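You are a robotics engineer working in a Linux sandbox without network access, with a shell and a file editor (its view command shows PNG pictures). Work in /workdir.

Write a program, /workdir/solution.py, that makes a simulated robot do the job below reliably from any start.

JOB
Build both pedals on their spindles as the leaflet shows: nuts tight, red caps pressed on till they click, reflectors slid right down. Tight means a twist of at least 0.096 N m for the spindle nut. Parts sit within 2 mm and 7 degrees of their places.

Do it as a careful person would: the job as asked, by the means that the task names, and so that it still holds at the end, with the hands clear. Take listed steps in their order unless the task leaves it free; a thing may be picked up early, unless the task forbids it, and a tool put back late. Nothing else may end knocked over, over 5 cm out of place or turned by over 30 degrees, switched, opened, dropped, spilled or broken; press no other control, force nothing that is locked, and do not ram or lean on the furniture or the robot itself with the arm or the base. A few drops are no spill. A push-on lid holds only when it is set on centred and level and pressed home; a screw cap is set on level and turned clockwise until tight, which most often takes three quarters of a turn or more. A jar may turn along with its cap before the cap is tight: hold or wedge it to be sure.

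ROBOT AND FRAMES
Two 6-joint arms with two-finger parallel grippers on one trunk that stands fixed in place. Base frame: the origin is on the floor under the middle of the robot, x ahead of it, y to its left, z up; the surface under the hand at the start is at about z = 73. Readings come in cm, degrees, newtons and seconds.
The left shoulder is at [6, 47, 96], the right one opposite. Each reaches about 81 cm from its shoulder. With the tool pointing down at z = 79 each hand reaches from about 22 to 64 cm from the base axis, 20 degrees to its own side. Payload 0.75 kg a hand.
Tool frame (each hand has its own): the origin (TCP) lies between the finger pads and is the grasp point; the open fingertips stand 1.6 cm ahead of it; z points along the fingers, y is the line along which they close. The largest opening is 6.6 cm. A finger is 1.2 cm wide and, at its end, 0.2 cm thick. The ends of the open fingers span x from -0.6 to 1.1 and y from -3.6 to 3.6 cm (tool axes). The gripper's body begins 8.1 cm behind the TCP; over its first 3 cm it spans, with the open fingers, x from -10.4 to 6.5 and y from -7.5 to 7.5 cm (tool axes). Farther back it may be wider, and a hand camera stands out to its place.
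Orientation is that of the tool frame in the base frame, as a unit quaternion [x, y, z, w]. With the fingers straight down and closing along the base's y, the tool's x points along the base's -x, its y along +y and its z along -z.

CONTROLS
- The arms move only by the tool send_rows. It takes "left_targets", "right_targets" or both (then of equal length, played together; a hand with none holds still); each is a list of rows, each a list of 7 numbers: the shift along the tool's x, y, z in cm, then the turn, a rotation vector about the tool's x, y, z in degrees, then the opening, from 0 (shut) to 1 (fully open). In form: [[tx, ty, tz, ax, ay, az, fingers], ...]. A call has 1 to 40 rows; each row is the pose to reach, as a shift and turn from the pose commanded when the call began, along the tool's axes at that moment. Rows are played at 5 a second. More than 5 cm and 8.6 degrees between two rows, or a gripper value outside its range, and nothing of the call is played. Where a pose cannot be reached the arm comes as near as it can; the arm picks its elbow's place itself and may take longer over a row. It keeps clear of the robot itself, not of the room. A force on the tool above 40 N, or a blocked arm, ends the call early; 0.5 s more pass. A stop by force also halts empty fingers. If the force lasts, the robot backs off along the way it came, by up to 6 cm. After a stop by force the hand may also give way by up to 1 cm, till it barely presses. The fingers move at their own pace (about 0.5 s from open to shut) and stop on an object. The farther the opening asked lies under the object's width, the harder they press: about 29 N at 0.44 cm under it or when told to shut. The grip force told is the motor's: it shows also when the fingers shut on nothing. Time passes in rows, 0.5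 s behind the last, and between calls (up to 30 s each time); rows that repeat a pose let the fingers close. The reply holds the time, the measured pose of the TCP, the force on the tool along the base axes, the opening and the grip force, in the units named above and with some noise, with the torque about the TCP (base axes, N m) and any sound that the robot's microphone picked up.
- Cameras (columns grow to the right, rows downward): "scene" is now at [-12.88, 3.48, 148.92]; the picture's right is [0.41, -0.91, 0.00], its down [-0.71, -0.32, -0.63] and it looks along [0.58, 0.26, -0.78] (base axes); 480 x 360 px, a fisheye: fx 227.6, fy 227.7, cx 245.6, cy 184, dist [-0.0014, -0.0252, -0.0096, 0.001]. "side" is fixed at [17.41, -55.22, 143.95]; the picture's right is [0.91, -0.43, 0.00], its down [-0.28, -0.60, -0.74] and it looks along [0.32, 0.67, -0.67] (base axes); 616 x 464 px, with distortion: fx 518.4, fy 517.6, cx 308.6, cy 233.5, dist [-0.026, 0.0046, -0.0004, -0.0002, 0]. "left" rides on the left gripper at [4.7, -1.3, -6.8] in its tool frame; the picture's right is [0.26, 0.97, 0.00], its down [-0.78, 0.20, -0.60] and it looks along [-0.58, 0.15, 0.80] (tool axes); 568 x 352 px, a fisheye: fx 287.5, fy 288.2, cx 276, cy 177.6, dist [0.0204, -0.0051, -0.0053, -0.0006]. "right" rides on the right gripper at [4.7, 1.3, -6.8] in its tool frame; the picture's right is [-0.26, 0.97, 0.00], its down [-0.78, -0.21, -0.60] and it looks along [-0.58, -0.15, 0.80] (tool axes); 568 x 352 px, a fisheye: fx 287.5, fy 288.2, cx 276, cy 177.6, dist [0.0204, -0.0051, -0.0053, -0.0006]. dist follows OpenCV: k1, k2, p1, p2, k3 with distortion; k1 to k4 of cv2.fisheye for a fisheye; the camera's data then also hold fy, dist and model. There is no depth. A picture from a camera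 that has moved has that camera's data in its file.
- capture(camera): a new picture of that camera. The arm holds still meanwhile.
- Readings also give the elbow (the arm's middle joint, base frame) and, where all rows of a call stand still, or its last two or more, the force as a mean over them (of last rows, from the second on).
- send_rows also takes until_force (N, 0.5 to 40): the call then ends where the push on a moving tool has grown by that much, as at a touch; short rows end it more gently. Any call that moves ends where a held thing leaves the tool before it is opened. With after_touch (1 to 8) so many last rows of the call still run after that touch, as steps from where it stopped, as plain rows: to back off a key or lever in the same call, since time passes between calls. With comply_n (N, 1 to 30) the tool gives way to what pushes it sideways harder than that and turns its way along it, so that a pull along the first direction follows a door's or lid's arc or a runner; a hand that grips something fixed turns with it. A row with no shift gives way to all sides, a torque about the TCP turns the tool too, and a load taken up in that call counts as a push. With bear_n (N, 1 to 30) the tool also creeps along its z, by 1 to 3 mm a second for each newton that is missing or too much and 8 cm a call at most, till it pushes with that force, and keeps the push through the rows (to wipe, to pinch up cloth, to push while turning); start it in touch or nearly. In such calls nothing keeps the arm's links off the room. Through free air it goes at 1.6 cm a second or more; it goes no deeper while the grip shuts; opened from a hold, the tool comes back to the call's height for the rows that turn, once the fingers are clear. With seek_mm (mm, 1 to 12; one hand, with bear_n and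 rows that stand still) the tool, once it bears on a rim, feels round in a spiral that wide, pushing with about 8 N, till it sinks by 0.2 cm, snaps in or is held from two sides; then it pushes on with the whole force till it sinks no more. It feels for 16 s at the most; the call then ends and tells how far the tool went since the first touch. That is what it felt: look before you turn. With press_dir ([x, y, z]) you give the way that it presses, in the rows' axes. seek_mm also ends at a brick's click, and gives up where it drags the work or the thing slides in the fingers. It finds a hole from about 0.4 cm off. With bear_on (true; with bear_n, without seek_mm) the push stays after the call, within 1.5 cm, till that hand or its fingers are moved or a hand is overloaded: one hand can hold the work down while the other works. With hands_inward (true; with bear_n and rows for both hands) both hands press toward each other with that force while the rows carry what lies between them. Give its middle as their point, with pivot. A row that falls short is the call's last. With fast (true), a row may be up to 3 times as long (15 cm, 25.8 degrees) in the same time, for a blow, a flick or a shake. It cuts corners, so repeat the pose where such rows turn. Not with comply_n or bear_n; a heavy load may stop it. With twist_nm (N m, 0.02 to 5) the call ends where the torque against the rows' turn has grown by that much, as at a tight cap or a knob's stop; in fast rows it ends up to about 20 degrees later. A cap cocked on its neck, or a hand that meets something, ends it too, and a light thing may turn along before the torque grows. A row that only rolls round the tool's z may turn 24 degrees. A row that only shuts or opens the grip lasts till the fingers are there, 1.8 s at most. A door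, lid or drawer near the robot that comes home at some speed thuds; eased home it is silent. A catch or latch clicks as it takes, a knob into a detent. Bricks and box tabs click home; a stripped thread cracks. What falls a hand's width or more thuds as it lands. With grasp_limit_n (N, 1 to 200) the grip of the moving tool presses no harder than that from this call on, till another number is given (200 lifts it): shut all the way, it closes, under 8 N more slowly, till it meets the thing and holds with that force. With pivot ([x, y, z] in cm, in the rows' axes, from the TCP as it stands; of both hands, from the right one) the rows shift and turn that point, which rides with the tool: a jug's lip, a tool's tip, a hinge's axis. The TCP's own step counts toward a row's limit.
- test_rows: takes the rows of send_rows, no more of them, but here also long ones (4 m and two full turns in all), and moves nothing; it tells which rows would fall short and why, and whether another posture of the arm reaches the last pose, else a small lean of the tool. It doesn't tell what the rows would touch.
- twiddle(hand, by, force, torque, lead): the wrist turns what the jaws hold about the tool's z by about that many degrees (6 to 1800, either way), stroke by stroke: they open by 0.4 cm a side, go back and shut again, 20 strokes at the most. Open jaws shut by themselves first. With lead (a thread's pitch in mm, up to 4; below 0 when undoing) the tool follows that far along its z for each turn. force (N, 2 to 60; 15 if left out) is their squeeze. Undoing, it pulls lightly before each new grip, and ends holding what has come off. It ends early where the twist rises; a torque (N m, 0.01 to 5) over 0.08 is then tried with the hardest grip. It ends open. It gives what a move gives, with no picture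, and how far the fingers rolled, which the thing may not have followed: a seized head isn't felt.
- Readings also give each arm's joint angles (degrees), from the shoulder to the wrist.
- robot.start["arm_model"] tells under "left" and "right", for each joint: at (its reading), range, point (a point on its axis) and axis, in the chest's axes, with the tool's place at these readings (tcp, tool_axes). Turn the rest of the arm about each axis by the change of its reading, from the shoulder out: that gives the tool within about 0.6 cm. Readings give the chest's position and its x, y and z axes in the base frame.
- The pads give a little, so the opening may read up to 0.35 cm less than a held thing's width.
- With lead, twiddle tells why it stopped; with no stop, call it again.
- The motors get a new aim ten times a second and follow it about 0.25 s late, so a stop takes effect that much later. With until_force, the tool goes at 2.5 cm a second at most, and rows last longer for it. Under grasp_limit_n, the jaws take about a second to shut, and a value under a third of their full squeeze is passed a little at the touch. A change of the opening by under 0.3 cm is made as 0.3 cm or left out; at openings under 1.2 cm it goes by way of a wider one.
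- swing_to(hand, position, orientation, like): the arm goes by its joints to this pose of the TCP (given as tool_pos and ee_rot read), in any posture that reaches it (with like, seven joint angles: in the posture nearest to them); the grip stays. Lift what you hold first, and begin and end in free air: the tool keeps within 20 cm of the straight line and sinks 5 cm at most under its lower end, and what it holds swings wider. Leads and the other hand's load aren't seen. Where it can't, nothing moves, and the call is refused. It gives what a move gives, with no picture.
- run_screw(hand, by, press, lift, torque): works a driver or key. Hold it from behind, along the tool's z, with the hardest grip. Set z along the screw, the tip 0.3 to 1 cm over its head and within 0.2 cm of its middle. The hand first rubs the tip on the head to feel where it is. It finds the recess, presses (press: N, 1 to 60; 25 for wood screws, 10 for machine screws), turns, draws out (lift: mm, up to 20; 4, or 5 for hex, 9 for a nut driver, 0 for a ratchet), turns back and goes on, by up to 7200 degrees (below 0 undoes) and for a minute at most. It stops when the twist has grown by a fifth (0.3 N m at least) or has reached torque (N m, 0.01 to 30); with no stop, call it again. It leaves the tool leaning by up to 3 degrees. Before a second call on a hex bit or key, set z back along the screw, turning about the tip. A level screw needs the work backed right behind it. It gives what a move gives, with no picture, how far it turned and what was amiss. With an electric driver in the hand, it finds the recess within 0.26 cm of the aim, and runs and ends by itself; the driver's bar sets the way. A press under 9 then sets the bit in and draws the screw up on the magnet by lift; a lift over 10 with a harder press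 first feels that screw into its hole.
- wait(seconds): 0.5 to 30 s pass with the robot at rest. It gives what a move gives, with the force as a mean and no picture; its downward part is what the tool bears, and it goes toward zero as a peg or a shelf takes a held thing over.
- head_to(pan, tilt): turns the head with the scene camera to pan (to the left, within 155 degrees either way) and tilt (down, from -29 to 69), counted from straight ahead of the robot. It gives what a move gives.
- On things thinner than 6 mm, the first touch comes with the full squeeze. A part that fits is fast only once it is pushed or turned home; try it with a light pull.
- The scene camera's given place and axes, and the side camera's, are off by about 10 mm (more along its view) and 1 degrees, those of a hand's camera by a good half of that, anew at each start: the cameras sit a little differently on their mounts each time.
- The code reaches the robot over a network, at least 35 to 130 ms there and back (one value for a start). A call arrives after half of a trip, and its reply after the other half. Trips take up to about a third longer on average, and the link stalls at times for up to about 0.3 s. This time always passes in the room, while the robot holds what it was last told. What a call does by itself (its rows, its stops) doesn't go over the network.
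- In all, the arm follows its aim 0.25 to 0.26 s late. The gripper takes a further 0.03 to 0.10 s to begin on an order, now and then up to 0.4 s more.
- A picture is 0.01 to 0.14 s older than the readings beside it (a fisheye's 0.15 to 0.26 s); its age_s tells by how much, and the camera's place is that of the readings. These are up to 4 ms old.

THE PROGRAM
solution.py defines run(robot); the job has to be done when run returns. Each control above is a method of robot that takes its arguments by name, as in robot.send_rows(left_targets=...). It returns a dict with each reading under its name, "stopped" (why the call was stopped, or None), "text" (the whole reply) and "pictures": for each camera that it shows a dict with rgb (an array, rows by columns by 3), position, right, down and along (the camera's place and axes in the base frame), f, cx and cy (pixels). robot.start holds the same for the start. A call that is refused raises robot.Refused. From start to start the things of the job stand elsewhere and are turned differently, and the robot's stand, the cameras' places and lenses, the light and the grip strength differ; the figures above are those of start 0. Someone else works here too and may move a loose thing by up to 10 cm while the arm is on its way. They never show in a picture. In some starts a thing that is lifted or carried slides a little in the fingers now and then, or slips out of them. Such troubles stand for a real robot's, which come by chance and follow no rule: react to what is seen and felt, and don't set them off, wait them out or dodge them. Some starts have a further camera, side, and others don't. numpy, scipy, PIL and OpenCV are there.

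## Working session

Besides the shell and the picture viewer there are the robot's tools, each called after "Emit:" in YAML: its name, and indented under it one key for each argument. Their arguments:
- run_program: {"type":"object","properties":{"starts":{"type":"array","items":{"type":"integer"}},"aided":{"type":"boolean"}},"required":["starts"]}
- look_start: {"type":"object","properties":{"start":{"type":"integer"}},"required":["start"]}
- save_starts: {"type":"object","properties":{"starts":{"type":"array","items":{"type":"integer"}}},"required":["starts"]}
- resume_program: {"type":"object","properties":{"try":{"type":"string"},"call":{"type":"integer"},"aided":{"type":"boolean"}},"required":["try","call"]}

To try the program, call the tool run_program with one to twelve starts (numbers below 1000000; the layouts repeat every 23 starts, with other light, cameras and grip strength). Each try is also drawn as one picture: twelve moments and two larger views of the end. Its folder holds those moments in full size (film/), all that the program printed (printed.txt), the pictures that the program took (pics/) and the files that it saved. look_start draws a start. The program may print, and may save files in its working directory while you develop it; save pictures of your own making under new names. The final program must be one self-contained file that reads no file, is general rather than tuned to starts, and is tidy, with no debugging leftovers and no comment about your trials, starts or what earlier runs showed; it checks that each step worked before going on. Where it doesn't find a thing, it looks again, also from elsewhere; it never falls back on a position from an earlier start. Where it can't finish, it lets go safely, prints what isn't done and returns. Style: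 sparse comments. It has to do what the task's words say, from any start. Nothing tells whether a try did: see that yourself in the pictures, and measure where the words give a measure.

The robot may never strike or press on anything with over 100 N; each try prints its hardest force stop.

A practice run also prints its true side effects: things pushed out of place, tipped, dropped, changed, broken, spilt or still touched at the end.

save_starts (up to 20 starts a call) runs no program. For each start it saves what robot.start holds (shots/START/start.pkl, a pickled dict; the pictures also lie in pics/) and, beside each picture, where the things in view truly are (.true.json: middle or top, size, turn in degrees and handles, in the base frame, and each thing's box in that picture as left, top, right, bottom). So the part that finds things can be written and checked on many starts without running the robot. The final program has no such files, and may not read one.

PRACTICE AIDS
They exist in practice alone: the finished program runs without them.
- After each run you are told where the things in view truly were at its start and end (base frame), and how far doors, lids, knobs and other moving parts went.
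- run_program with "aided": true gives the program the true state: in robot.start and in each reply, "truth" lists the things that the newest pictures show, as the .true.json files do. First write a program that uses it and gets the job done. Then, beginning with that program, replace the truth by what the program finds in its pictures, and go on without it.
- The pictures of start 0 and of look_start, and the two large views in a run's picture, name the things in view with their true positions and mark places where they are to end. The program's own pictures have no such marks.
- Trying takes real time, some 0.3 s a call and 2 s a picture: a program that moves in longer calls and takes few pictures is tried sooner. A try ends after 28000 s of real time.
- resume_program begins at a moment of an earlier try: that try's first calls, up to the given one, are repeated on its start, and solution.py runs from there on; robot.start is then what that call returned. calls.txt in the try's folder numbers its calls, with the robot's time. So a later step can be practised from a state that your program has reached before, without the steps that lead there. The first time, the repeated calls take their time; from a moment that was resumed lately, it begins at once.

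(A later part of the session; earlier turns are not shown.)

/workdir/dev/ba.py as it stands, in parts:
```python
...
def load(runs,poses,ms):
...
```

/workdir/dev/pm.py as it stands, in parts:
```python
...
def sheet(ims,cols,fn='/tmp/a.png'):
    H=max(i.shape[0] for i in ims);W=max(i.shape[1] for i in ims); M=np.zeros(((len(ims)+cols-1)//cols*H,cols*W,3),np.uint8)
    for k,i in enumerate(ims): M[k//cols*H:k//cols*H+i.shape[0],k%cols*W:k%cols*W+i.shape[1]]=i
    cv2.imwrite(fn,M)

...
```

```bash
cd /workdir; cat src/h_plan.py dev/ex.py dev/pm.py dev/lib.py dev/ba.py dev/mont.py; cat solution.py
```

```text
def hand_points(width):
    """Points on the gripper (tool axes) and the room that each one needs."""
    rows = []
    for back in np.r_[0, 0.4, 0.9, np.arange(1.5, 8.4, 0.75)]:
        xs = np.linspace(-0.05 - 0.36 * back, 0.95 + 0.2 * back, int(3 + 0.7 * back))
        ys = width / 2 + np.array([0.1 * back, min(0.22 + 0.44 * back, 3.1)])
        rows += [(x, s * y, 1.6 - back, min(0.2 * back, 0.6)) for x in xs for y in ys for s in (1, -1)]
    rows += itertools.product((-3, -1.5, 0, 1.5, 3), np.arange(-7, 7.1, 1.4), (-8.5, -11), [1.2])
    rows += [(x, y, z, 1.1) for x, z in ((-4.5, -8.7), (-6, -8.7), (-7.5, -8.7), (-9, -9.2), (-10, -9.8), (-9, -12.5),
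                                         (4.7, -7.2), (6, -7.4), (6, -9.5)) for y in (-2.2, -0.7, 0.7, 2.2)]
    rows += [(0, 0, z, 4.5) for z in (-14, -17, -20)]
    return np.array(rows)


def clearance(points, room, things):
    least = np.min(points[:, 2] - TABLE - room)
    for thing in things:
        local = apply(inv(thing.pose), points)
        close = norm(local) < thing.model.radius + room + least
        if close.any():
            least = min(least, np.min(thing.model.distance(local[close]) - room[close]))
    return least


def hand_clearance(M, width, things):
    points = hand_points(width)
    return clearance(apply(M, points[:, :3]), points[:, 3], things)


def up(M, height):
    return pose((0, 0, height)) @ M


def radial(arm, point):
    return heading(point + arm.board - arm.shoulder)


def effort(arm, poses):
    """How awkward the worst of these poses is; inf out of reach."""
    worst = 0
    for M in poses:
        q = arm.joints(M)
        if q is None:
            return np.inf
        worst = max(worst, (max(75 - q[2], 0) / 28) ** 2 + (max(38 - q[4], 0) / 16) ** 2
                    + (max(abs(q[5]) - 160, 0) / 12) ** 2 + (q[3] / 110) ** 2)
    return worst


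def pinch(height, azimuth, tilt, flip):
    """The tool's pose in a part's frame, with the fingers' lowest corner on its axis at this height."""
    R = aim(azimuth, tilt, flip)
    x = 0.45 - 0.5 * np.clip(R[2, 0] / 0.4, -1, 1)
    lowest = min((R @ (corner, 0, 1.6))[2] for corner in (-0.05, 0.95))
    return pose(np.r_[-(R @ (x, 0, 1.6))[:2], height - lowest], R)


def best_clear(options, things, widths, rises):
    """The cheapest (cost, pose) at which the hand has room, also on its way down."""
    best = np.inf, None
    for cost, M in sorted(options, key=lambda option: option[0]):
        if cost >= best[0]:
            break
        room = min(hand_clearance(up(M, rise), width, things) for rise in rises for width in widths)
        if room > 0 and cost + 2 * max(0.1 - room, 0) < best[0]:
            best = cost + 2 * max(0.1 - room, 0), M
    return best


def raised(arm, M, height):
    """A pose like M at this height or above, drawn in toward the shoulder as far as reach asks."""
    M = up(M, max(height - M[2, 3], 0))
    inward = pose(rz(radial(arm, M[:3, 3])) @ (-0.7, 0, 0))
    for _ in range(25):
        if arm.joints(M, 0.5) is not None:
            return M
        M = inward @ M


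def straight(arm, A, B):
    x = unstep(inv(A) @ B)
    n = int(max(norm(x[:3]) / 1.5, norm(x[3:]) / 4)) + 1
    return [q for q in (arm.joints(A @ step(x * s), 0) for s in np.linspace(0, 1, n + 1)[1:]) if q is not None]
# helpers for aided experiments
from lib import *
from pm import draw,sheet,wire,around
KIND={'pedal body':'body','pedal bearing':'bearing','spindle nut':'nut','dust cap':'cap','amber reflector':'reflector'}
class Spy:
    def __init__(s,robot): s.r=robot; s.start=robot.start; s.Refused=robot.Refused; s.truth=robot.start.get('truth'); s.n=0
    def __getattr__(s,name):
        def f(**k):
            r=getattr(s.r,name)(**k); s.n+=1
            if 'truth' in r: s.truth=r['truth']
            t=r.get('text','')
            extra=[l for l in t.split('\n') if l and not l.startswith(('time','left_','right_','chest','head','stops so far')) and 'joints allow' not in l]
            if extra and name!='capture': print('   #',s.n,name,extra)
            return r
        return f
def setup(robot):
    robot=Spy(robot); b=Bench(robot); tr=robot.start['truth']
    y0=np.mean([t['centre'][1] for t in tr if t['name']=='pedal bearing']); b.O=np.array([58.5,y0,74.2])
    for a in b.arms: a.board=b.O
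    for t in tr:
        if t['name'] in KIND:
            k=KIND[t['name']]; R=rz(t['yaw'])@rx(t['tilt']); th=b.add(k,pose(np.array(t['centre'])-b.O-R[:,2]*HEIGHT[k]/2,R))
            if k in('bearing','reflector'): b.steady.append(th)
    return robot,b
def near(b,kind,p): return min((t for t in b.things if t.kind==kind),key=lambda t:norm(t.at-p))
def truth(b,kind,p):
    L=[t for t in b.robot.truth if KIND.get(t['name'])==kind]
    if not L: return None
    t=min(L,key=lambda t:norm(np.array(t['centre'])-b.O-p)); return np.round(np.array(t['centre'])-b.O,2).tolist(),'yaw',t['yaw'],'tilt',t['tilt'],np.round(np.array(t['foot_top_z'])-74.2,2).tolist()
def radial(arm,p): return heading(np.asarray(p)+arm.board-arm.shoulder)
def go(arm,M,speed=4):
    q=arm.joints(M); assert q is not None,('unreachable',M[:3,3]); return arm.follow([q],speed)
def line(arm,M,speed=1.5,**k):
    A=arm.tool(); x=unstep(inv(A)@M); n=int(max(norm(x[:3])/1.5,norm(x[3:])/4))+1
    path=[arm.joints(A@step(x*s),0) for s in np.linspace(0,1,n+1)[1:]]; assert all(q is not None for q in path),'line unreachable'
    return arm.follow(path,speed,**k)
N=[0]
def show(b,v,extra=(),name=None,s=2):
    N[0]+=1; cv2.imwrite(f'v{N[0]:03d}_{name or ""}.png',draw(v,list(v.matches)+[m for t in extra for m in t.matches if m.view is v],s))
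    pickle.dump((v.rgb.astype(np.uint8),v.pose,v.hidden,[(t.kind,t.pose) for t in b.things]),open(f'v{N[0]:03d}.pkl','wb'))
def reachable(arm,p,daz,flip=True,tilts=range(20,60),also=()):
    for tilt in tilts:
        R=aim(radial(arm,p)+daz,tilt,flip)
        if all(arm.joints(pose(np.add(p,d),R)) is not None for d in ((0,0,0),)+tuple(also)): return tilt
def low(R): return min((R@[x,0,1.6])[2] for x in (-0.05,0.95))
def corner(R):
    c=min((R@[x,0,1.6] for x in (-0.05,0.95)),key=lambda v:v[2]); return c
def up(M,dz): return pose((0,0,dz))@M
def log(b,arm,tag):
    r=arm.reply; print(f'{b.robot.n:4} {tag:10}',arm.tool()[:3,3].round(2),'w',arm.width,r[arm.name+'_grip_force'],'F',np.round(r.get(arm.name+'_mean force',arm.force),1),'held',None if not arm.held else (arm.tool()@arm.grip)[:3,3].round(2))
def tiltof(t): return (t.axis[:2]/DEG).round(1)
def look(b,arm,name,things=(),spread=(.5,.5,.02,.1,.1,10)):
    g=arm.tool(); v=b.look(arm); d=arm.tool()[:3,3]-g[:3,3]; s=[]
    for t in things:
        p=t.at.copy(); s.append((t.kind,round(float(b.fit(t,[v],spread)),2),t.at.round(2),'moved',(t.at-p).round(2),'tilt',tiltof(t),round(float(heading(t.pose[:,0])),1)))
        if t is arm.held: arm.grip=inv(arm.tool())@t.pose
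    print(f'{b.robot.n:4} LOOK',N[0]+1,name,'sup %.2f'%v.support,d.round(2),*[str(x).replace('array','') for x in s]); show(b,v,things,name); return v
def pick(b,arm,t,daz,tilt,z,width,flip=True,force=None):
    """z: height of the finger corner above the thing's foot"""
    def G():
        R=aim(radial(arm,t.at)+daz,tilt,flip); return pose(t.at+[0,0,z]-corner(R),R)
    if t in b.steady: b.steady.remove(t)
    hz=max(arm.tool()[2,3],15); A=arm.tool(); A[2,3]=hz
    if arm.joints(A) is not None: line(arm,A,3)
    arm.opening=width/OPENING; B=G(); B[2,3]=max(15,B[2,3]+5)
    while arm.joints(B) is None: B[:2,3]-=unit((B[:3,3]+arm.board-arm.shoulder)[:2])
    go(arm,B); top=HEIGHT[t.kind]-z
    line(arm,up(G(),top+2.5),2); look(b,arm,'pre',[t]); line(arm,up(G(),0.6),1); look(b,arm,'pre2',[t]); print('settle',arm.settle(G(),0.07)); log(b,arm,'at')
    arm.jaws(0,grasp_limit_n=force or 200); log(b,arm,'shut'); arm.held=t; arm.grip=inv(arm.tool())@t.pose
    look(b,arm,'shut',[t],(.2,.2,.03,1,1,3))
def lower(b,arm,goal,z0,z1,stepz=0.25,tag='down'):
    """goal: pose of the held thing; lowers it from z0 to z1 above that"""
    for dz in np.linspace(z0,z1,int(abs(z0-z1)/stepz+.5)+1)[1:]:
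        arm.follow([arm.joints(up(goal,dz)@inv(arm.grip),0)],1.5,load=np.zeros(6)); h=(arm.tool()@arm.grip)[:3,3]-goal[:3,3]
        print(f'   {tag} {dz:.2f}',h.round(2),arm.force,arm.width)
        if h[2]-dz>0.45: return False
    return True
def press(b,arm,F,point,n=3):
    arm.follow([arm.q+np.array([0,.05,.07,0,0,0])],1.5,load=arm.strain(np.array([0,0,-F]),point)); arm.play([arm.command]*n); log(b,arm,f'press{F}')
    b.robot.fits=getattr(b.robot,'fits_',None); LOADS.append((arm.name,arm.q,arm.command,arm.reply[arm.name+'_mean force'],arm.reply[arm.name+'_moment'])); pickle.dump(LOADS,open('loads.pkl','wb'))
LOADS=[]
def release(b,arm,width,rise=3):
    arm.jaws(width); arm.held=None; line(arm,up(arm.tool(),rise),1.5)
def over(b,arm,p,daz):
    """pose for the held thing with its foot at p, upright, tool azimuth daz off radial"""
    t=arm.held; b.carry(); R=swing(t.axis,EZ)@t.pose[:3,:3]; z=(R@inv(arm.grip)[:3,:3])[:,2]
    return pose(p,rz(radial(arm,p)+daz-heading(z))@R)
def transit(b,arm,M,h):
    A=arm.tool(); A[2,3]=max(h,A[2,3])
    while arm.joints(A) is None: A[:2,3]-=.5*unit((A[:3,3]+arm.board-arm.shoulder)[:2])
    line(arm,A,2.5); B=M.copy(); B[2,3]=max(h,M[2,3])
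    while arm.joints(B) is None: B[:2,3]-=.5*unit((B[:3,3]+arm.board-arm.shoulder)[:2])
    go(arm,B,3); line(arm,M,1.5)
def align(b,arm,goal,dz,spread,n=2):
    for i in range(n):
        look(b,arm,'align',[arm.held],spread); goal[:3,:3]=swing(goal[:3,2],EZ)@goal[:3,:3]
        print('settle',arm.settle(up(goal,dz)@inv(arm.grip),0.04),((arm.tool()@arm.grip)[:3,3]-goal[:3,3]).round(2))
def checkpoint(b,name):
    r=b.robot; b.robot=None
    for a in b.arms: a.robot=None
    for t in b.things: t.matches=None
    pickle.dump((b,r.n,N[0]),open(f'/workdir/dev/ck_{name}.pkl','wb')); b.robot=r
    for a in b.arms: a.robot=r
    print('CHECKPOINT',name,'call',r.n)
def restore(robot,name):
    b,n,N[0]=pickle.load(open(f'/workdir/dev/ck_{name}.pkl','rb')); b.robot=robot=Spy(robot); robot.n=n
    for a in b.arms: a.robot=robot
    for t in b.things: t.model=MODELS[t.kind]
    return robot,b
def foot(arm): return (arm.tool()@arm.grip)[:3,3]
def sink(b,arm,goal,floor,off=(0,0),stepz=0.3,stalls=3,quiet=False):
    """lowers the held thing under a light push; returns the height above goal where it stays"""
    hist=[foot(arm)[2]-goal[2,3]]; L=[]
    while hist[-1]>floor:
        arm.nudge(pose((*off,hist[-1]-stepz))@goal@inv(arm.grip),arm.grip[:3,3],np.zeros(6)); h=foot(arm)-goal[:3,3]; hist.append(h[2]); L.append('(%d,%d,%d)'%tuple(np.round(h*100)))
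        if len(hist)>stalls and hist[-1-stalls]-hist[-1]<0.07: break
    if not quiet: print(b.robot.n,'  sink',' '.join(L),arm.force)
    return hist[-1]
PAT=[(0,0),(0,0)]+[tuple(r*rz(a)[:2,0]) for r,a0 in ((.08,0),(.15,30)) for a in a0+np.array([0,180,60,240,120,300])]
def peck(b,arm,goal,floor,n=14,stepz=.3):
    for off in PAT[:n]:
        h=sink(b,arm,goal,floor,off,stepz)
        if h<=floor: return True
        nxt=PAT[min(PAT.index(off)+1,len(PAT)-1)]
        arm.settle(pose((*nxt,h+.35))@goal@inv(arm.grip),.05,arm.grip[:3,3],.2,5)
    return False
def align(b,arm,goal,dz,spread,n=2):
    for i in range(n):
        look(b,arm,'align',[arm.held],spread); k=b.robot.n
        print('settle',arm.settle(up(goal,dz)@inv(arm.grip),0.05,arm.grip[:3,3],.2),b.robot.n-k,(foot(arm)-goal[:3,3]).round(2))
def choose(b,arm,t,zs,place,hover,open_w,tilts=range(30,52,3),flips=(True,),azs=None,place_az=None):
    best=(np.inf,)
    others=[o for o in b.things if o is not t]
    for tilt,flip in itertools.product(tilts,flips):
        r=radial(arm,t.at); o=[]
        for az in azs if azs is not None else r+np.arange(-60,61,5):
            M=pose(t.at)@pinch(zs,az,tilt,flip); o.append((effort(arm,[M,up(M,3)]),M))
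        c1,G=best_clear(o,others,[open_w],[0,2])
        if G is None: continue
        r=radial(arm,place); o=[]
        for az in place_az if place_az is not None else r+np.arange(-60,61,5):
            M=pose(place)@pinch(zs,az,tilt,flip); o.append((effort(arm,[M,up(M,hover)]),M))
        c2,Pl=min(o,key=lambda o:o[0])
        c=c1+1.5*c2+((tilt-36)/12)**2
        if c<best[0]: best=(c,tilt,flip,heading(G[:3,2])-radial(arm,t.at),heading(Pl[:3,2])-radial(arm,place))
    print('plan',np.round(best,1)); return best[1:]
def both(b,paths,speed=1.0,loads=None):
    cmds=[]
    for arm,path in zip(b.arms,paths):
        C=[arm.command]; last=arm.q
        for q in path:
            way=np.sign(q-last)*(np.abs(q-last)>[0.02,0.07,0.1,0.15,0.1,0.2]); C.append(q+arm.lead.mean(0)+way*np.diff(arm.lead,axis=0)[0]/2+(0 if loads is None else loads[len(cmds)])); last=q
        cmds.append(C)
    full=[[],[]]
    for i in range(len(cmds[0])-1):
        n=max(len(a.between(C[i],C[i+1],speed)) for a,C in zip(b.arms,cmds))
        for k in range(2): full[k]+=list(np.linspace(cmds[k][i],cmds[k][i+1],n+1)[1:])
    for f in range(0,len(full[0]),40):
        r=b.robot.send_rows(**{a.name+'_targets':[unstep(inv(a.fk(a.command))@a.fk(q)).tolist()+[float(a.opening)] for q in F[f:f+40]] for a,F in zip(b.arms,full)})
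        for a,F in zip(b.arms,full): a.read(r); a.command=F[f:f+40][-1]
        assert not r['stopped'],r['stopped']
def htruth(b):
    L=[t for t in b.robot.truth if t['name']=='pedal holder']
    return L and (np.round(np.array(L[0]['centre'])-b.O,2).tolist(),L[0]['yaw']+90,L[0]['tilt'])
def pick2(b,arm,t,Gf,width,force=None,hover=2.5):
    """Gf(): grasp pose"""
    if t in b.steady: b.steady.remove(t)
    A=raised(arm,arm.tool(),16)
    if norm(A[:3,3]-arm.tool()[:3,3])>.3: arm.follow(straight(arm,arm.tool(),A),3)
    arm.opening=width/OPENING; go(arm,raised(arm,up(Gf(),5),16)); top=t.at[2]+HEIGHT[t.kind]+1.6-Gf()[2,3]
    line(arm,up(Gf(),top+hover),2); look(b,arm,'pre',[t]); line(arm,up(Gf(),0.6),1); look(b,arm,'pre2',[t]); print('settle',arm.settle(Gf(),0.07)); log(b,arm,'at')
    arm.jaws(0,grasp_limit_n=force or 200); log(b,arm,'shut'); arm.held=t; arm.grip=inv(arm.tool())@t.pose
    look(b,arm,'shut',[t],(.2,.2,.03,1,1,3))
def spindle(b,s): return apply(b.holder.pose,[0,s*SPINDLE_Y,0])
from lib import *
P0=dict(hh=1.0,ys=5.25,sr=0.4,tip=10.8,hexr=0.8,hexh=1.9,colr=0.7,colh=2.2,px=7.5,py=21.0,pr=0.42,ph=2.2,bpr=0.6,
 stx=1.2,sty=0.8,sth=1.3,lx0=-17.2,lx1=-15.3,ly=3.8,hx=4.5,hy=10.5,bx0=-17.5,bx1=13.5,by=40,
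 hubr=1.25,hubh=6.55,spr=1.12,barw=0.75,bt0=5.0,bt1=6.0,bb1=1.0,bb0=0.0,ex0=3.2,ex1=3.5,ex2=4.35,ew=0.95,et=6.0,eb=0.0,sw=0.75,lw=0.5,lx=4.15,wx=3.0,borer=0.45,
 rt=0.3,rw=0.7,nr=0.9,nh=0.9,ni=0.45,cr=1.3,ch=2.2,br=0.95,b1=0.84,b2=0.58,b3=0.42)
def models(p):
    g=type('P',(),p)
    sh=[box((g.bx0,g.bx1),(-g.by,g.by),(TABLE,0),'rim',top='wood'),box((-g.hx,g.hx),(-g.hy,g.hy),(0,g.hh),'slate',top='green'),box((g.lx0,g.lx1),(-g.ly,g.ly),(0,0.02),'paper')]
    for s in (1,-1):
        sh+=[cylinder(0,s*g.ys,g.sr,(g.colh,9.7),'none'),cylinder(0,s*g.ys,g.sr,(9.7,g.tip),'steel'),cylinder(0,s*g.ys,g.hexr,(g.hh,g.hexh),'steel'),cylinder(0,s*g.ys,g.colr,(g.hexh,g.colh),'steel'),
             cylinder(g.px,s*g.py,g.pr,(0,g.ph),'peg'),cylinder(-3,s*16.5,g.bpr,(0,.8),'peg')]
        for y in (24.5,30): sh.append(box((-4-g.stx,-4+g.stx),(s*y-g.sty,s*y+g.sty),(0,g.sth),'peg'))
    b=[cylinder(0,0,g.hubr,(0,g.hubh),'black'),cylinder(0,0,g.spr,(g.hubh,7),'black')]
    for s in (1,-1):
        b+=[box((s*1,s*g.ex0),(-g.barw,g.barw),(g.bt0,g.bt1),'black'),box((s*1,s*g.ex0),(-g.barw,g.barw),(g.bb0,g.bb1),'black'),
            box((s*g.wx,s*g.ex1),(-g.ew,g.ew),(g.eb,g.et),'black'),box((s*g.ex1,s*g.ex2),(-g.ew,g.ew),(g.eb,g.eb+.3),'black')]
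        for t in (1,-1): b+=[box((s*g.ex1,s*g.lx),(t*g.sw,t*g.ew),(g.eb,g.et),'black'),box((s*g.lx,s*g.ex2),(t*g.lw,t*g.ew),(g.eb,g.et),'black')]
    return {'jig':Model(sh),'pedal body':Model(b),'amber reflector':Model([box((-g.rt,g.rt),(-g.rw,g.rw),(0,5.6),'amber')]),
      'spindle nut':Model([cylinder(0,0,g.nr,(0,g.nh),'brass',rings=((g.ni,'none'),))]),'dust cap':Model([cylinder(0,0,g.cr,(0,g.ch),'red')]),
      'pedal bearing':Model([cylinder(0,0,g.br,(0,.6),'none',top='shine',rings=((g.b1,'blue'),(g.b2,'shine'),(g.b3,'none')))])}
NOM={'left':pose([4.74,-1.26,-6.76],Rotation.from_matrix([[.2553,-.7752,-.577],[.9669,.205,.1525],[0,-.5967,.8024]]).as_matrix()),
     'right':pose([4.74,1.26,-6.76],Rotation.from_matrix([[-.2553,-.7752,-.577],[.9669,-.205,-.1525],[0,-.5967,.8024]]).as_matrix())}
def truth_things(truth,ms):
    y0=np.mean([t['centre'][1] for t in truth if t['name']=='pedal bearing']); O=np.array([58.5,y0,74.2]); out=[Thing('jig',ms['jig'],np.eye(4))]
    for t in truth:
        if t['name'] in ms and t['tilt'] in (0,180):
            out.append(Thing(t['name'],ms[t['name']],pose(np.array(t['centre'])-O-[0,0,t['size'][2]/2],rz(t['yaw']))))
            out[-1].pose[2,3]=t['foot_top_z'][0]-74.2
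    return out,O
def track(v,things,spans,sig=(2,2,2,4,4,4)):
    P=v.pose; prior=np.diag(1/np.array(sig,float)**2)*4
    for span in spans:
        ms=[Match(v,t,things).search(span) for t in things]
        x,left=solve(np.vstack([m.camera_slopes() for m in ms]),np.concatenate([m.misses() for m in ms]),prior,unstep(inv(P)@v.pose),span)
        v.pose=v.pose@step(x)
    return ms
def draw(v,ms,s=1):
    im=v.rgb[...,::-1].astype(np.uint8).copy(); im[cv2.morphologyEx(v.hidden.astype(np.uint8),cv2.MORPH_GRADIENT,np.ones((2,2)))>0]=(255,0,255)
    im=cv2.resize(im,None,fx=s,fy=s,interpolation=cv2.INTER_CUBIC)
    for m in ms:
        uv=v.project(apply(m.thing.pose,m.points)); e=np.full(len(uv),9.); e[m.found]=np.abs(m.misses())
        for p,a in zip(uv,e): cv2.circle(im,(int((p[0]+.5)*s),int((p[1]+.5)*s)),1,(0,255,0) if a<.8 else (255,0,0) if a>8 else (0,0,255),-1)
    return im
def sheet(ims,cols,fn='/tmp/a.png'):
    H=max(i.shape[0] for i in ims);W=max(i.shape[1] for i in ims); M=np.zeros(((len(ims)+cols-1)//cols*H,cols*W,3),np.uint8)
    for k,i in enumerate(ims): M[k//cols*H:k//cols*H+i.shape[0],k%cols*W:k%cols*W+i.shape[1]]=i
    cv2.imwrite(fn,M)

def wire(v,things,box_,s,gam=.7):
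    x0,y0,x1,y1=box_; im=(255*(v.rgb[y0:y1,x0:x1,::-1]/255.)**gam).astype(np.uint8); im=cv2.resize(im,None,fx=s,fy=s,interpolation=cv2.INTER_CUBIC)
    for t in things:
        eye=v.pose[:3,3]; P=apply(t.pose,t.model.edge_points(apply(inv(t.pose),eye))[0]); d,_,_=cast(things,eye,unit(P-eye))
        for p in (v.project(P[d>norm(P-eye)-.1])+.5-[x0,y0])*s:
            if 0<=p[0]<im.shape[1] and 0<=p[1]<im.shape[0]: cv2.circle(im,(int(p[0]),int(p[1])),1,(255,255,0),-1)
    return im
def around(v,P,r):
    u=v.project(np.array(P,float)).astype(int); u=np.clip(u,r,v.size-r); return (u[0]-r,u[1]-r,u[0]+r,u[1]+r)
import glob,pickle,sys,time
for _f in sorted(glob.glob('/workdir/src/*.py')): exec(compile(open(_f).read(),_f,'exec'))
np.set_printoptions(precision=3,suppress=True,linewidth=200)
def rpose(r,h): return pose(r[h+'_tool_pos'],Rotation.from_quat(r[h+'_ee_rot']).as_matrix())
from pm import *
import json,os
def load(runs,poses,ms):
    views=[];scenes={}
    for run in runs:
        log=pickle.load(open(run+'/log.pkl','rb'))
        truth=log[0][1].get('truth') or json.load(open('/workdir/shots/0/pics/000_left.true.json'))['things']
        scenes[run]=truth_things(truth,ms)[0]
        for r,h,i,mount,P,q in poses:
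            if r==run:
                e=log[i]; v=View(e[2]); v.hidden=finger_mask(v,mount,e[1][h+'_width']); v.pose=P; v.run=run; v.h=h; v.i=i; v.mount=mount; v.r=e[1]; views.append(v)
    return views,scenes
def ba(views,scenes,p,spans,fixed=(),intr=False,psig=0.5):
    names=[k for k in p if k not in fixed]; N=len(names)
    objs=[t for s in scenes.values() for t in s if t.kind in ('pedal body','spindle nut','dust cap')]
    oi={id(t):N+4+3*k for k,t in enumerate(objs)}; V0=N+4+3*len(objs); NT=V0+6*len(views)
    for span in spans:
        ms=models(p); dm=[]
        for k in names:
            q=dict(p); q[k]+=1e-3; m2=models(q); dm.append({a:((m2[a].centres-ms[a].centres)/1e-3,(m2[a].halves-ms[a].halves)/1e-3) for a in ms})
        for s in scenes.values():
            for t in s: t.model=ms[t.kind]
        blocks=[]
        for j,v in enumerate(views):
            for t in scenes[v.run]:
                m=Match(v,t,scenes[v.run]).search(span); f=m.found
                if f.sum()==0: continue
                r=m.misses(); G=m.thing_slopes(); o=m.owner[f]; u=(m.points[f]-t.model.centres[o])/t.model.halves[o]
                Jp=np.stack([np.sum(G[:,:3]*(d[t.kind][0][o]+u*d[t.kind][1][o]),1) for d in dm],1)
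                x=(m.uv[f]-v.c); n=m.normal[f]; rad=np.sum(x*n,1); Ji=np.c_[rad*.01,n,rad*.01*np.sum((x/v.f)**2,1)]
                cols=list(range(N+4))+list(range(V0+6*j,V0+6*j+6)); J=np.c_[Jp,Ji,m.camera_slopes()]
                if id(t) in oi: cols+=list(range(oi[id(t)],oi[id(t)]+3)); J=np.c_[J,G[:,[0,1,5]]]
                blocks.append((np.array(cols),J,r,t.kind))
        x=np.zeros(NT); pr=np.r_[np.full(N,1/psig**2),np.full(4,1 if intr else 1e9),np.tile([100,100,1],len(objs)),np.full(6*len(views),.5)]
        for sc in np.geomspace(2*span,max(1.2,span/3),5):
            H=np.diag(pr); b=np.zeros(NT)
            for c,J,r,_ in blocks:
                w=robust(r-J@x[c],sc); H[np.ix_(c,c)]+=J.T@(J*w[:,None]); b[c]+=J.T@(w*r)
            x=np.linalg.solve(H,b)
        for k,d in zip(names,x): p[k]+=float(np.clip(d,-.4,.4))
        for t in objs: d=x[oi[id(t)]:][:3]; t.pose=t.pose@step([d[0],d[1],0,0,0,d[2]])
        for j,v in enumerate(views):
            v.pose=v.pose@step(x[V0+6*j:][:6])
        if intr: print('intr',x[N:N+4])
        print(span,{k:round(float(np.median(np.abs(np.concatenate([r-J@x[c] for c,J,r,kk in blocks if kk==k])))),2) for k in ms},flush=True)
    sd=np.sqrt(np.diag(np.linalg.inv(H))[:N]); print(' '.join(f'{k}={p[k]:.3f}'+('?' if s>.02 else '') for k,s in zip(names,sd)))
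    return p
if __name__=='__main__':
    p=dict(P0); p.update(ys=6.2,hh=1.2,stx=1.3,sty=0.86,sth=0.9,py=21.4,hexr=.85,hexh=2.0,colr=.9,colh=2.6,hubr=1.22,spr=1.07,bt0=5.4,bt1=6.07,bb1=1.07,bb0=.38,ex1=3.6,ew=1.1,eb=.35,wx=3.25,ly=4.5,lx0=-17,nh=.8)
    poses=pickle.load(open('/tmp/poses.pkl','rb')); views,scenes=load(sorted({o[0] for o in poses}),poses,models(p))
    p=ba(views,scenes,p,(10,6,4,3,3),intr='I' in os.environ,fixed=('by','ni','b1','b2','b3','bx0','bx1','borer','tip','ex0','hexr','hexh','nh'))
    pickle.dump((p,[(v.run,v.h,v.i,v.mount,v.pose,1) for v in views],{r:[t.pose for t in s] for r,s in scenes.items()}),open('ba.pkl','wb'))
    V={(v.run[-1],v.i):v for v in views}; sc=scenes['/workdir/runs/004_start0']; B=[t for t in sc if t.kind=='pedal body']; ims=[]
    for i,P,r in [(4,(0,-6.2,2.5),40),(21,(0,-6.2,6),40),(6,(0,-6.2,10),40),(31,(0,6.2,2.5),40),(23,(-3,-16.5,1.4),40),(4,(7.5,-21.4,1),40),(25,(-4,-24.5,3),40),(8,(-4,-24.5,1),40),(12,(-11.5,-16.5,.5),40),(18,apply(B[1].pose,(0,0,7)),40),(18,apply(B[1].pose,(3.8,0,6)),40),(32,apply(B[0].pose,(0,0,6.5)),40)]:
        v=V['0',i]; ims.append(wire(v,sc,around(v,P,r),4))
    sheet(ims,4)
import sys, cv2, numpy as np
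# usage: mont.py out scale cols files... ; file may carry :x0,y0,x1,y1
out, sc, cols = sys.argv[1], float(sys.argv[2]), int(sys.argv[3])
ims=[]
for a in sys.argv[4:]:
    f,*c=a.split(':'); im=cv2.imread(f)
    if c:
        x0,y0,x1,y1=map(int,c[0].split(',')); im=im[y0:y1,x0:x1]
    im=cv2.resize(im,None,fx=sc,fy=sc,interpolation=cv2.INTER_CUBIC if sc>1 else cv2.INTER_AREA)
    cv2.putText(im,f.split('/')[-1][:-4],(4,14),0,0.45,(0,255,255),1)
    ims.append(im)
H=max(i.shape[0] for i in ims);W=max(i.shape[1] for i in ims)
rows=(len(ims)+cols-1)//cols
M=np.zeros((rows*H,cols*W,3),np.uint8)
for k,i in enumerate(ims): M[k//cols*H:k//cols*H+i.shape[0],k%cols*W:k%cols*W+i.shape[1]]=i
cv2.imwrite(out,M)
import sys; sys.path.insert(0,'/workdir/dev')
from ex import *
def run(robot):
    L=[]; tr=robot.start['truth']; y0=np.mean([t['centre'][1] for t in tr if t['name']=='pedal bearing']); arms=[Arm(robot,n) for n in HANDS]
    def shot(arm,tag):
        r=robot.capture(camera=arm.name); L.append((arm.name,tag,{k:v for k,v in arm.reply.items() if k not in('pictures','truth','text')},r['pictures'][arm.name],r.get('truth')))
    def P(arm,p,daz,tilt,flip): p=np.multiply(p,[1,arm.side,1]); return pose(p,aim(radial(arm,p)-daz*arm.side,tilt,flip))
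    for arm in arms: arm.sync(); go(arm,P(arm,(30,32,100),25,10,True))
    robot.head_to(pan=0,tilt=45); r=robot.capture(camera='scene'); L.append(('scene','',None,r['pictures']['scene'],r.get('truth')))
    for arm in arms:
        s=arm.side
        go(arm,P(arm,(44,20,98),25,25,True)); arm.jaws(3.2); shot(arm,'cal'); arm.jaws(6.6); shot(arm,'survey')
        for p,daz,tl,fl in (((52,26,97),-25,35,True),((50,12,97),-25,35,True),((36,12,96),-30,20,True),((34,28,96),-60,15,True),((40,20,96),-30,0,False)):
            M=P(arm,p,daz,tl,fl)
            if arm.joints(M) is None: print('no',p); continue
            go(arm,M); arm.rest(); shot(arm,'survey')
        if robot.start.get('seed',0)>=0 and FULL:
            for p,daz,tl,fl in (((46,10,90),60,0,False),((46,10,90),-60,0,False),((46,10,90),-25,0,True),((46,10,90),40,0,True),((56,y0*s+8,92),25,40,True),((56,y0*s+8,92),-25,40,True),((53,y0*s+22,87),-30,10,True),((53,y0*s+22,87),-30,10,False)):
                M=P(arm,p,daz,tl,fl)
                if arm.joints(M) is None: print('no',p); continue
                go(arm,M); arm.rest(); shot(arm,'work')
        go(arm,P(arm,(40,25,98),25,10,True)); go(arm,P(arm,(30,32,100),25,10,True))
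    pickle.dump((L,{k:v for k,v in robot.start.items()}),open('log.pkl','wb'))
FULL=True
```

```bash
cd /workdir; cat > dev/show41.py <<'E'
from pm import *
s=sys.argv[1]
L,st=pickle.load(open(f'/workdir/runs/041_start{s}/log.pkl','rb'))
ims=[]
for i,e in enumerate(L):
    im=cv2.resize(e[3]['rgb'][...,::-1],(320,198),interpolation=cv2.INTER_AREA).copy()
    cv2.putText(im,f'{i} {e[0]} {e[1]}',(4,14),0,0.45,(0,255,255),1); ims.append(im)
sheet(ims[:16],4,'/tmp/a.png'); sheet(ims[16:],4,'/tmp/b.png'); print(len(L))
cv2.imwrite('/tmp/c.png',cv2.resize(L[0][3]['rgb'][...,::-1],None,fx=2,fy=2,interpolation=cv2.INTER_CUBIC))
print(st.keys()); print(L[0][3].keys()); 
for t in L[0][4]: print(t)
E
cd dev; python show41.py 20
```

```text
31
dict_keys(['stopped', 'text', 'time', 'left_tool_pos', 'left_ee_rot', 'left_force', 'left_moment', 'left_width', 'left_grip_force', 'left_joint angles', 'left_elbow', 'right_tool_pos', 'right_ee_rot', 'right_force', 'right_moment', 'right_width', 'right_grip_force', 'right_joint angles', 'right_elbow', 'chest position', 'chest axes', 'head pan, tilt', 'truth', 'pictures', 'arm_model'])
dict_keys(['position', 'right', 'down', 'along', 'f', 'cx', 'cy', 'fy', 'dist', 'model', 'age_s', 'rgb'])
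{'name': 'pedal body', 'centre': [68.8, 17.3, 77.7], 'size': [8.7, 2.5, 7.0], 'yaw': -88.0, 'tilt': 0, 'foot_top_z': [74.2, 81.2]}
{'name': 'pedal bearing', 'centre': [55.5, 21.0, 75.3], 'size': [1.9, 1.9, 0.6], 'yaw': -90.0, 'tilt': 0, 'foot_top_z': [75.0, 75.6]}
{'name': 'amber reflector', 'centre': [54.5, 29.0, 77.0], 'size': [0.6, 1.4, 5.6], 'yaw': -90.0, 'tilt': 0, 'foot_top_z': [74.2, 79.8]}
{'name': 'amber reflector', 'centre': [54.5, 34.5, 77.0], 'size': [0.6, 1.4, 5.6], 'yaw': -90.0, 'tilt': 0, 'foot_top_z': [74.2, 79.8]}
{'name': 'pedal body', 'centre': [67.3, -11.8, 77.7], 'size': [8.7, 2.5, 7.0], 'yaw': -96.0, 'tilt': 0, 'foot_top_z': [74.2, 81.2]}
{'name': 'pedal bearing', 'centre': [55.5, -12.0, 75.3], 'size': [1.9, 1.9, 0.6], 'yaw': -90.0, 'tilt': 0, 'foot_top_z': [75.0, 75.6]}
{'name': 'amber reflector', 'centre': [54.5, -20.0, 77.0], 'size': [0.6, 1.4, 5.6], 'yaw': -90.0, 'tilt': 0, 'foot_top_z': [74.2, 79.8]}
{'name': 'amber reflector', 'centre': [54.5, -25.5, 77.0], 'size': [0.6, 1.4, 5.6], 'yaw': -90.0, 'tilt': 0, 'foot_top_z': [74.2, 79.8]}
{'name': 'spindle nut', 'centre': [40.2, 22.5, 73.9], 'size': [1.8, 1.8, 0.9], 'yaw': -146.0, 'tilt': 50, 'foot_top_z': [72.7, 75.1]}
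{'name': 'dust cap', 'centre': [44.5, 24.4, 75.3], 'size': [2.6, 2.6, 2.2], 'yaw': 79.0, 'tilt': 0, 'foot_top_z': [74.2, 76.4]}
{'name': 'spindle nut', 'centre': [31.5, -7.2, 73.4], 'size': [1.8, 1.8, 0.9], 'yaw': -35.0, 'tilt': 0, 'foot_top_z': [73.0, 73.9]}
{'name': 'dust cap', 'centre': [45.5, -18.4, 75.3], 'size': [2.6, 2.6, 2.2], 'yaw': 127.0, 'tilt': 0, 'foot_top_z': [74.2, 76.4]}
{'name': 'blue nipple driver', 'centre': [36.2, 54.0, 79.6], 'size': [2.4, 2.2, 10.8], 'yaw': -90.0, 'tilt': 2, 'foot_top_z': [74.2, 85.0]}
{'name': 'rim plug', 'centre': [25.3, 52.6, 75.2], 'size': [1.0, 1.0, 0.8], 'yaw': -90.0, 'tilt': 0, 'foot_top_z': [74.8, 75.6]}
{'name': 'rim plug', 'centre': [21.7, 52.6, 75.2], 'size': [1.0, 1.0, 0.8], 'yaw': -90.0, 'tilt': 0, 'foot_top_z': [74.8, 75.6]}
{'name': 'driver holder', 'centre': [36.0, 54.0, 75.3], 'size': [7.0, 7.0, 4.6], 'yaw': -90.0, 'tilt': 0, 'foot_top_z': [73.0, 77.6]}
```

View /tmp/a.png

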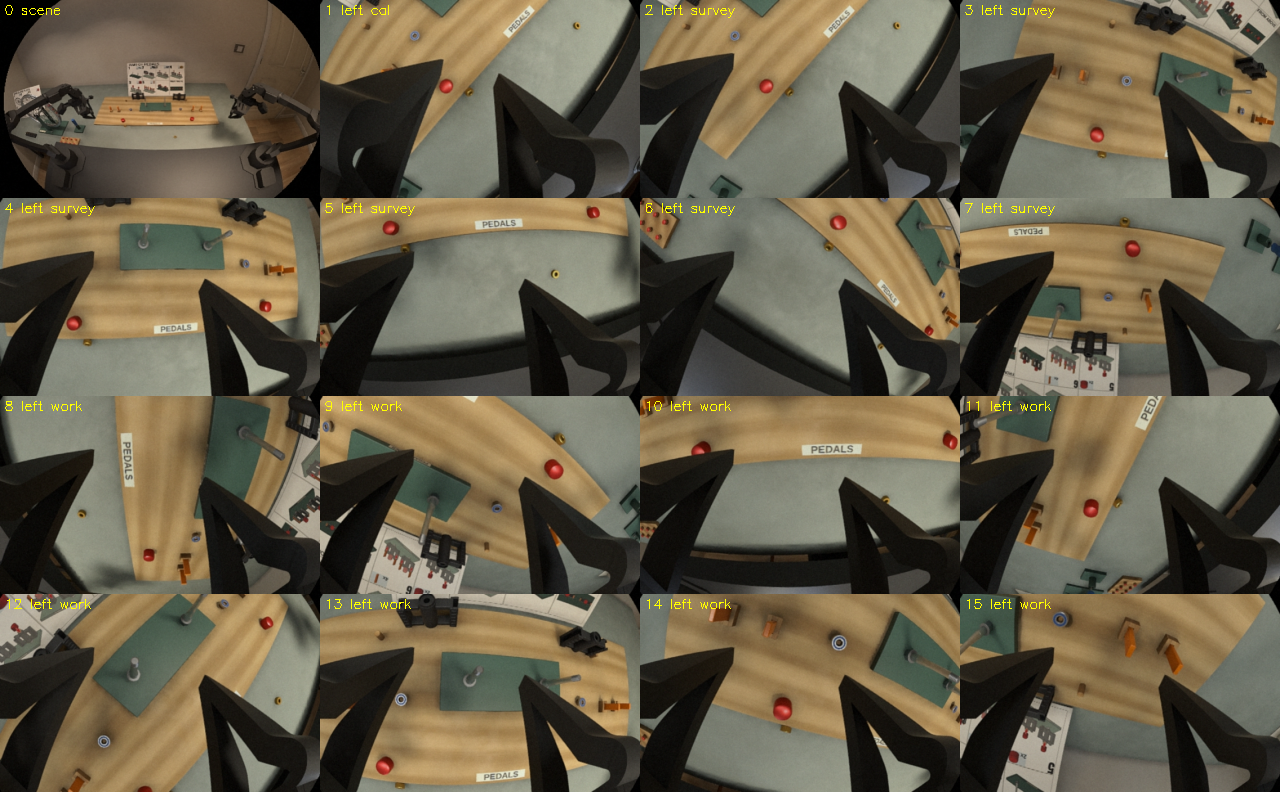

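View /tmp/c.png

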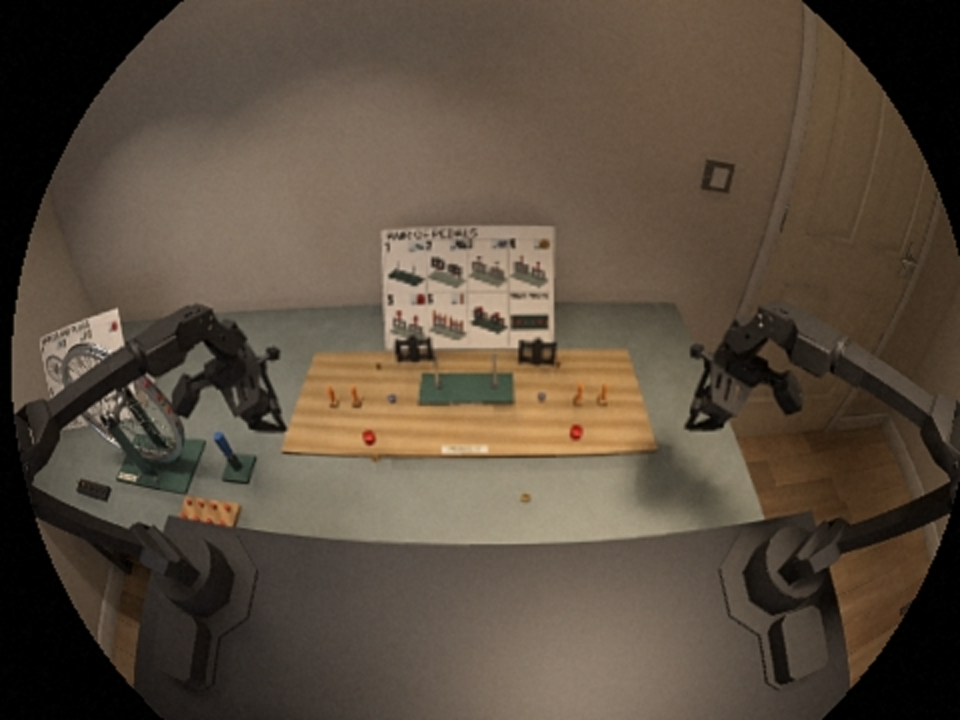

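```bash
cd /workdir/dev; cat > show41b.py <<'E'
from pm import *
ims=[]
for s in (0,2,4,5,7,9,12,14,17,18,20,22):
    L,st=pickle.load(open(f'/workdir/runs/041_start{s}/log.pkl','rb'))
    im=cv2.resize(L[0][3]['rgb'][150:280,120:350,::-1],None,fx=1.85,fy=1.85,interpolation=cv2.INTER_CUBIC).copy()
    cv2.putText(im,f'{s}',(4,14),0,0.5,(0,255,255),1); ims.append(im)
sheet(ims,3,'/tmp/a.png')
import json
for s in range(23):
    tr=pickle.load(open(f'/workdir/shots/{s}/start.pkl','rb')).get('truth')
    T={}
    for f in glob.glob(f'/workdir/shots/{s}/pics/*.true.json'):
        for t in json.load(open(f))['things']: T[(t['name'],tuple(t['centre']))]=t
    y0=np.mean([t['centre'][1] for t in T.values() if t['name']=='pedal bearing'])
    print(s,'y0',y0,' '.join('%s(%.0f,%.0f%s)'%(t['name'].split()[1][:3],t['centre'][0],t['centre'][1],(' yaw%.0f'%t['yaw'] if 'body' in t['name'] else ' T%d'%t['tilt'] if t['tilt']>3 else '')) for k,t in sorted(T.items()) if t['name'] in('pedal body','spindle nut','dust cap')))
E
python show41b.py
```

```text
0 y0 -0.5 cap(37,21 T180) cap(42,-24) bod(65,-16 yaw19) bod(66,17 yaw28) nut(43,15) nut(47,-17)
1 y0 -5.5 cap(39,14) cap(43,-27) bod(67,13 yaw76) bod(69,-25 yaw-108) nut(43,2) nut(47,-22)
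2 y0 4.5 cap(39,-17 T28) cap(46,29) bod(66,24 yaw-23) bod(68,-16 yaw-52) nut(41,27) nut(47,-12)
3 y0 4.5 cap(38,25) cap(46,-20) bod(60,-12 yaw-89) bod(68,16 yaw100) nut(33,19) nut(47,-16)
4 y0 4.5 cap(37,-15) cap(37,23) bod(61,-13 yaw123) bod(68,14 yaw51) nut(40,-11 T90) nut(48,14)
5 y0 -0.5 cap(37,21) cap(41,-22) bod(63,-16 yaw26) bod(68,16 yaw-88) nut(43,-15) nut(45,6)
6 y0 -0.5 cap(43,22) cap(46,-25) bod(62,21 yaw-113) bod(65,-16 yaw-25) nut(40,-17) nut(43,9)
7 y0 -0.5 cap(43,-23) cap(44,20) bod(62,20 yaw122) bod(67,-7 yaw72) nut(40,-17) nut(47,5)
8 y0 4.5 cap(39,-15) cap(44,27) bod(62,27 yaw25) bod(68,-5 yaw93) nut(38,12) nut(48,-11)
9 y0 4.5 cap(44,-18) cap(50,29) bod(64,-12 yaw-108) bod(67,21 yaw147) nut(40,-16) nut(43,20)
10 y0 -5.5 cap(46,-30) cap(50,20) bod(62,16 yaw-142) bod(68,-28 yaw-69) nut(41,-21) nut(47,4)
11 y0 4.5 cap(43,-19) cap(49,25) bod(64,20 yaw22) bod(68,-10 yaw165) nut(35,-11) nut(35,15)
12 y0 4.5 cap(41,-15) cap(49,30) bod(59,-16 yaw92) bod(63,21 yaw-62) nut(40,19 T90) nut(50,-12)
13 y0 4.5 cap(38,-18) cap(49,26) bod(68,-15 yaw-52) bod(69,18 yaw-122) nut(37,22) nut(44,-15)
14 y0 -5.5 cap(36,14 T180) cap(38,-25) bod(55,-26 yaw-174) bod(60,16 yaw100) nut(43,-22) nut(49,11)
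15 y0 -5.5 cap(36,16) cap(38,-27) bod(62,13 yaw21) bod(63,-24 yaw87) nut(45,-21) nut(48,1)
16 y0 4.5 cap(42,24) cap(46,-20) bod(66,-12 yaw-2) bod(69,17 yaw-72) nut(35,-6) nut(35,20)
17 y0 -5.5 cap(36,9 T180) cap(42,-28) bod(63,-23 yaw29) bod(63,9 yaw1) nut(31,-22) nut(48,6)
18 y0 4.5 cap(40,-18) cap(43,27) bod(64,23 yaw98) bod(70,8 yaw-76) nut(36,15) nut(46,-15)
19 y0 4.5 cap(36,23 T180) cap(46,-18) bod(63,-18 yaw-19) bod(69,23 yaw-113) nut(36,26) nut(40,-14)
20 y0 4.5 cap(44,24) cap(46,-18) bod(67,-12 yaw-96) bod(69,17 yaw-88) nut(32,-7) nut(40,22 T50)
21 y0 -5.5 cap(42,9) cap(45,-29) bod(62,-27 yaw-67) bod(66,10 yaw-147) nut(48,5) nut(49,-22)
22 y0 4.5 cap(36,-18 T180) cap(49,27) bod(63,-14 yaw-18) bod(68,20 yaw-40) nut(40,15 T51) nut(49,-13)
```

View /tmp/a.png

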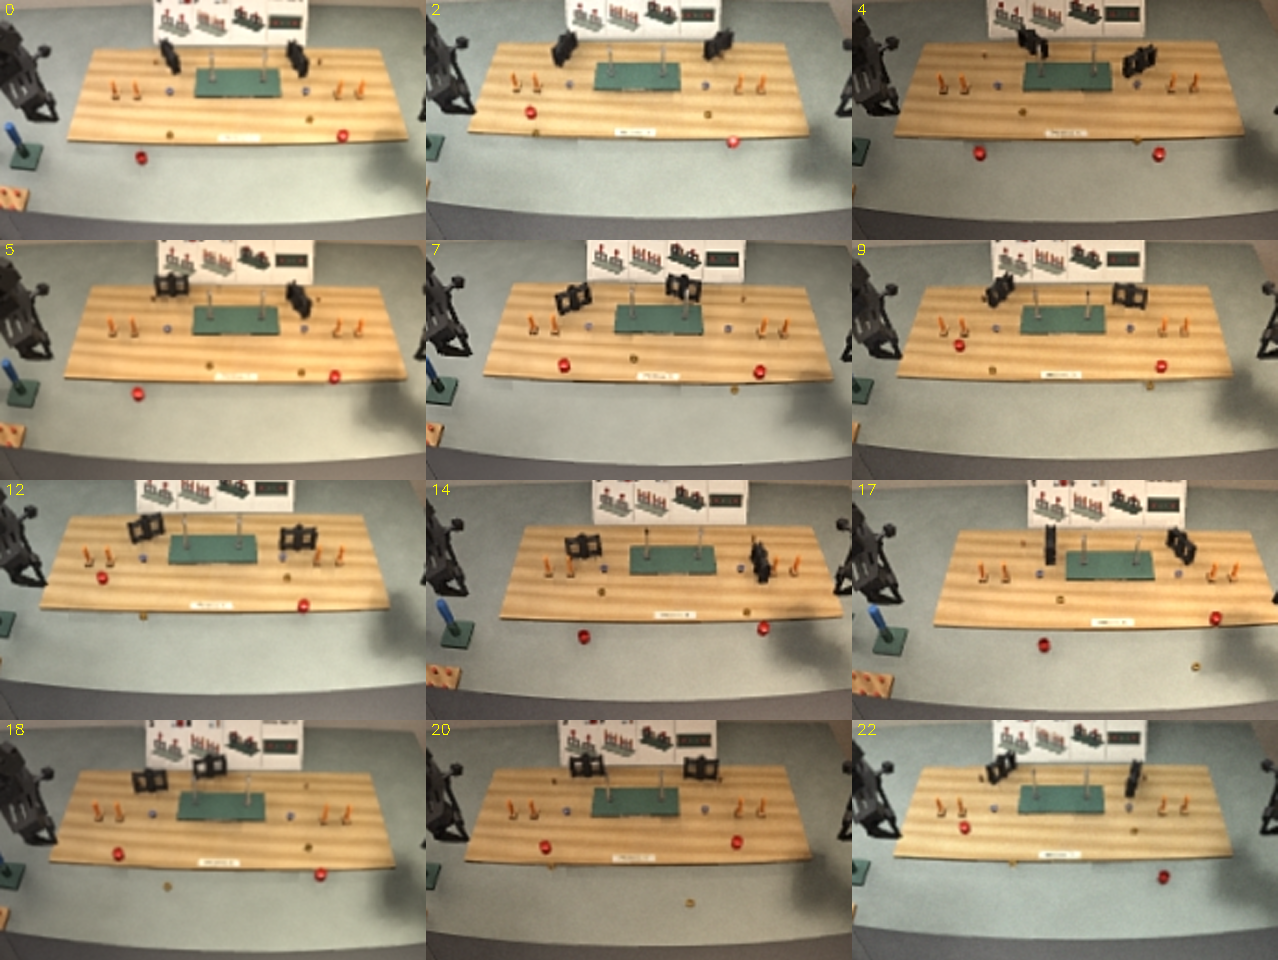

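```bash
cd /workdir; ls runs/039_start0 runs/039_start0/film | head -60; ls runs/039*; python -c "
import cv2,glob
for f in glob.glob('runs/039_start0/*.png'): print(f,cv2.imread(f).shape)"
```

```text
runs/039_start0:
calls.txt
film
film.png
pics
printed.txt
solution.py

runs/039_start0/film:
00_722s.png
01_722s.png
02_761s.png
03_761s.png
04_761s.png
05_801s.png
06_801s.png
07_844s.png
08_844s.png
09_844s.png
10_880s.png
11_880s.png
calls.txt
film
film.png
pics
printed.txt
solution.py
runs/039_start0/film.png (1000, 1280, 3)
```

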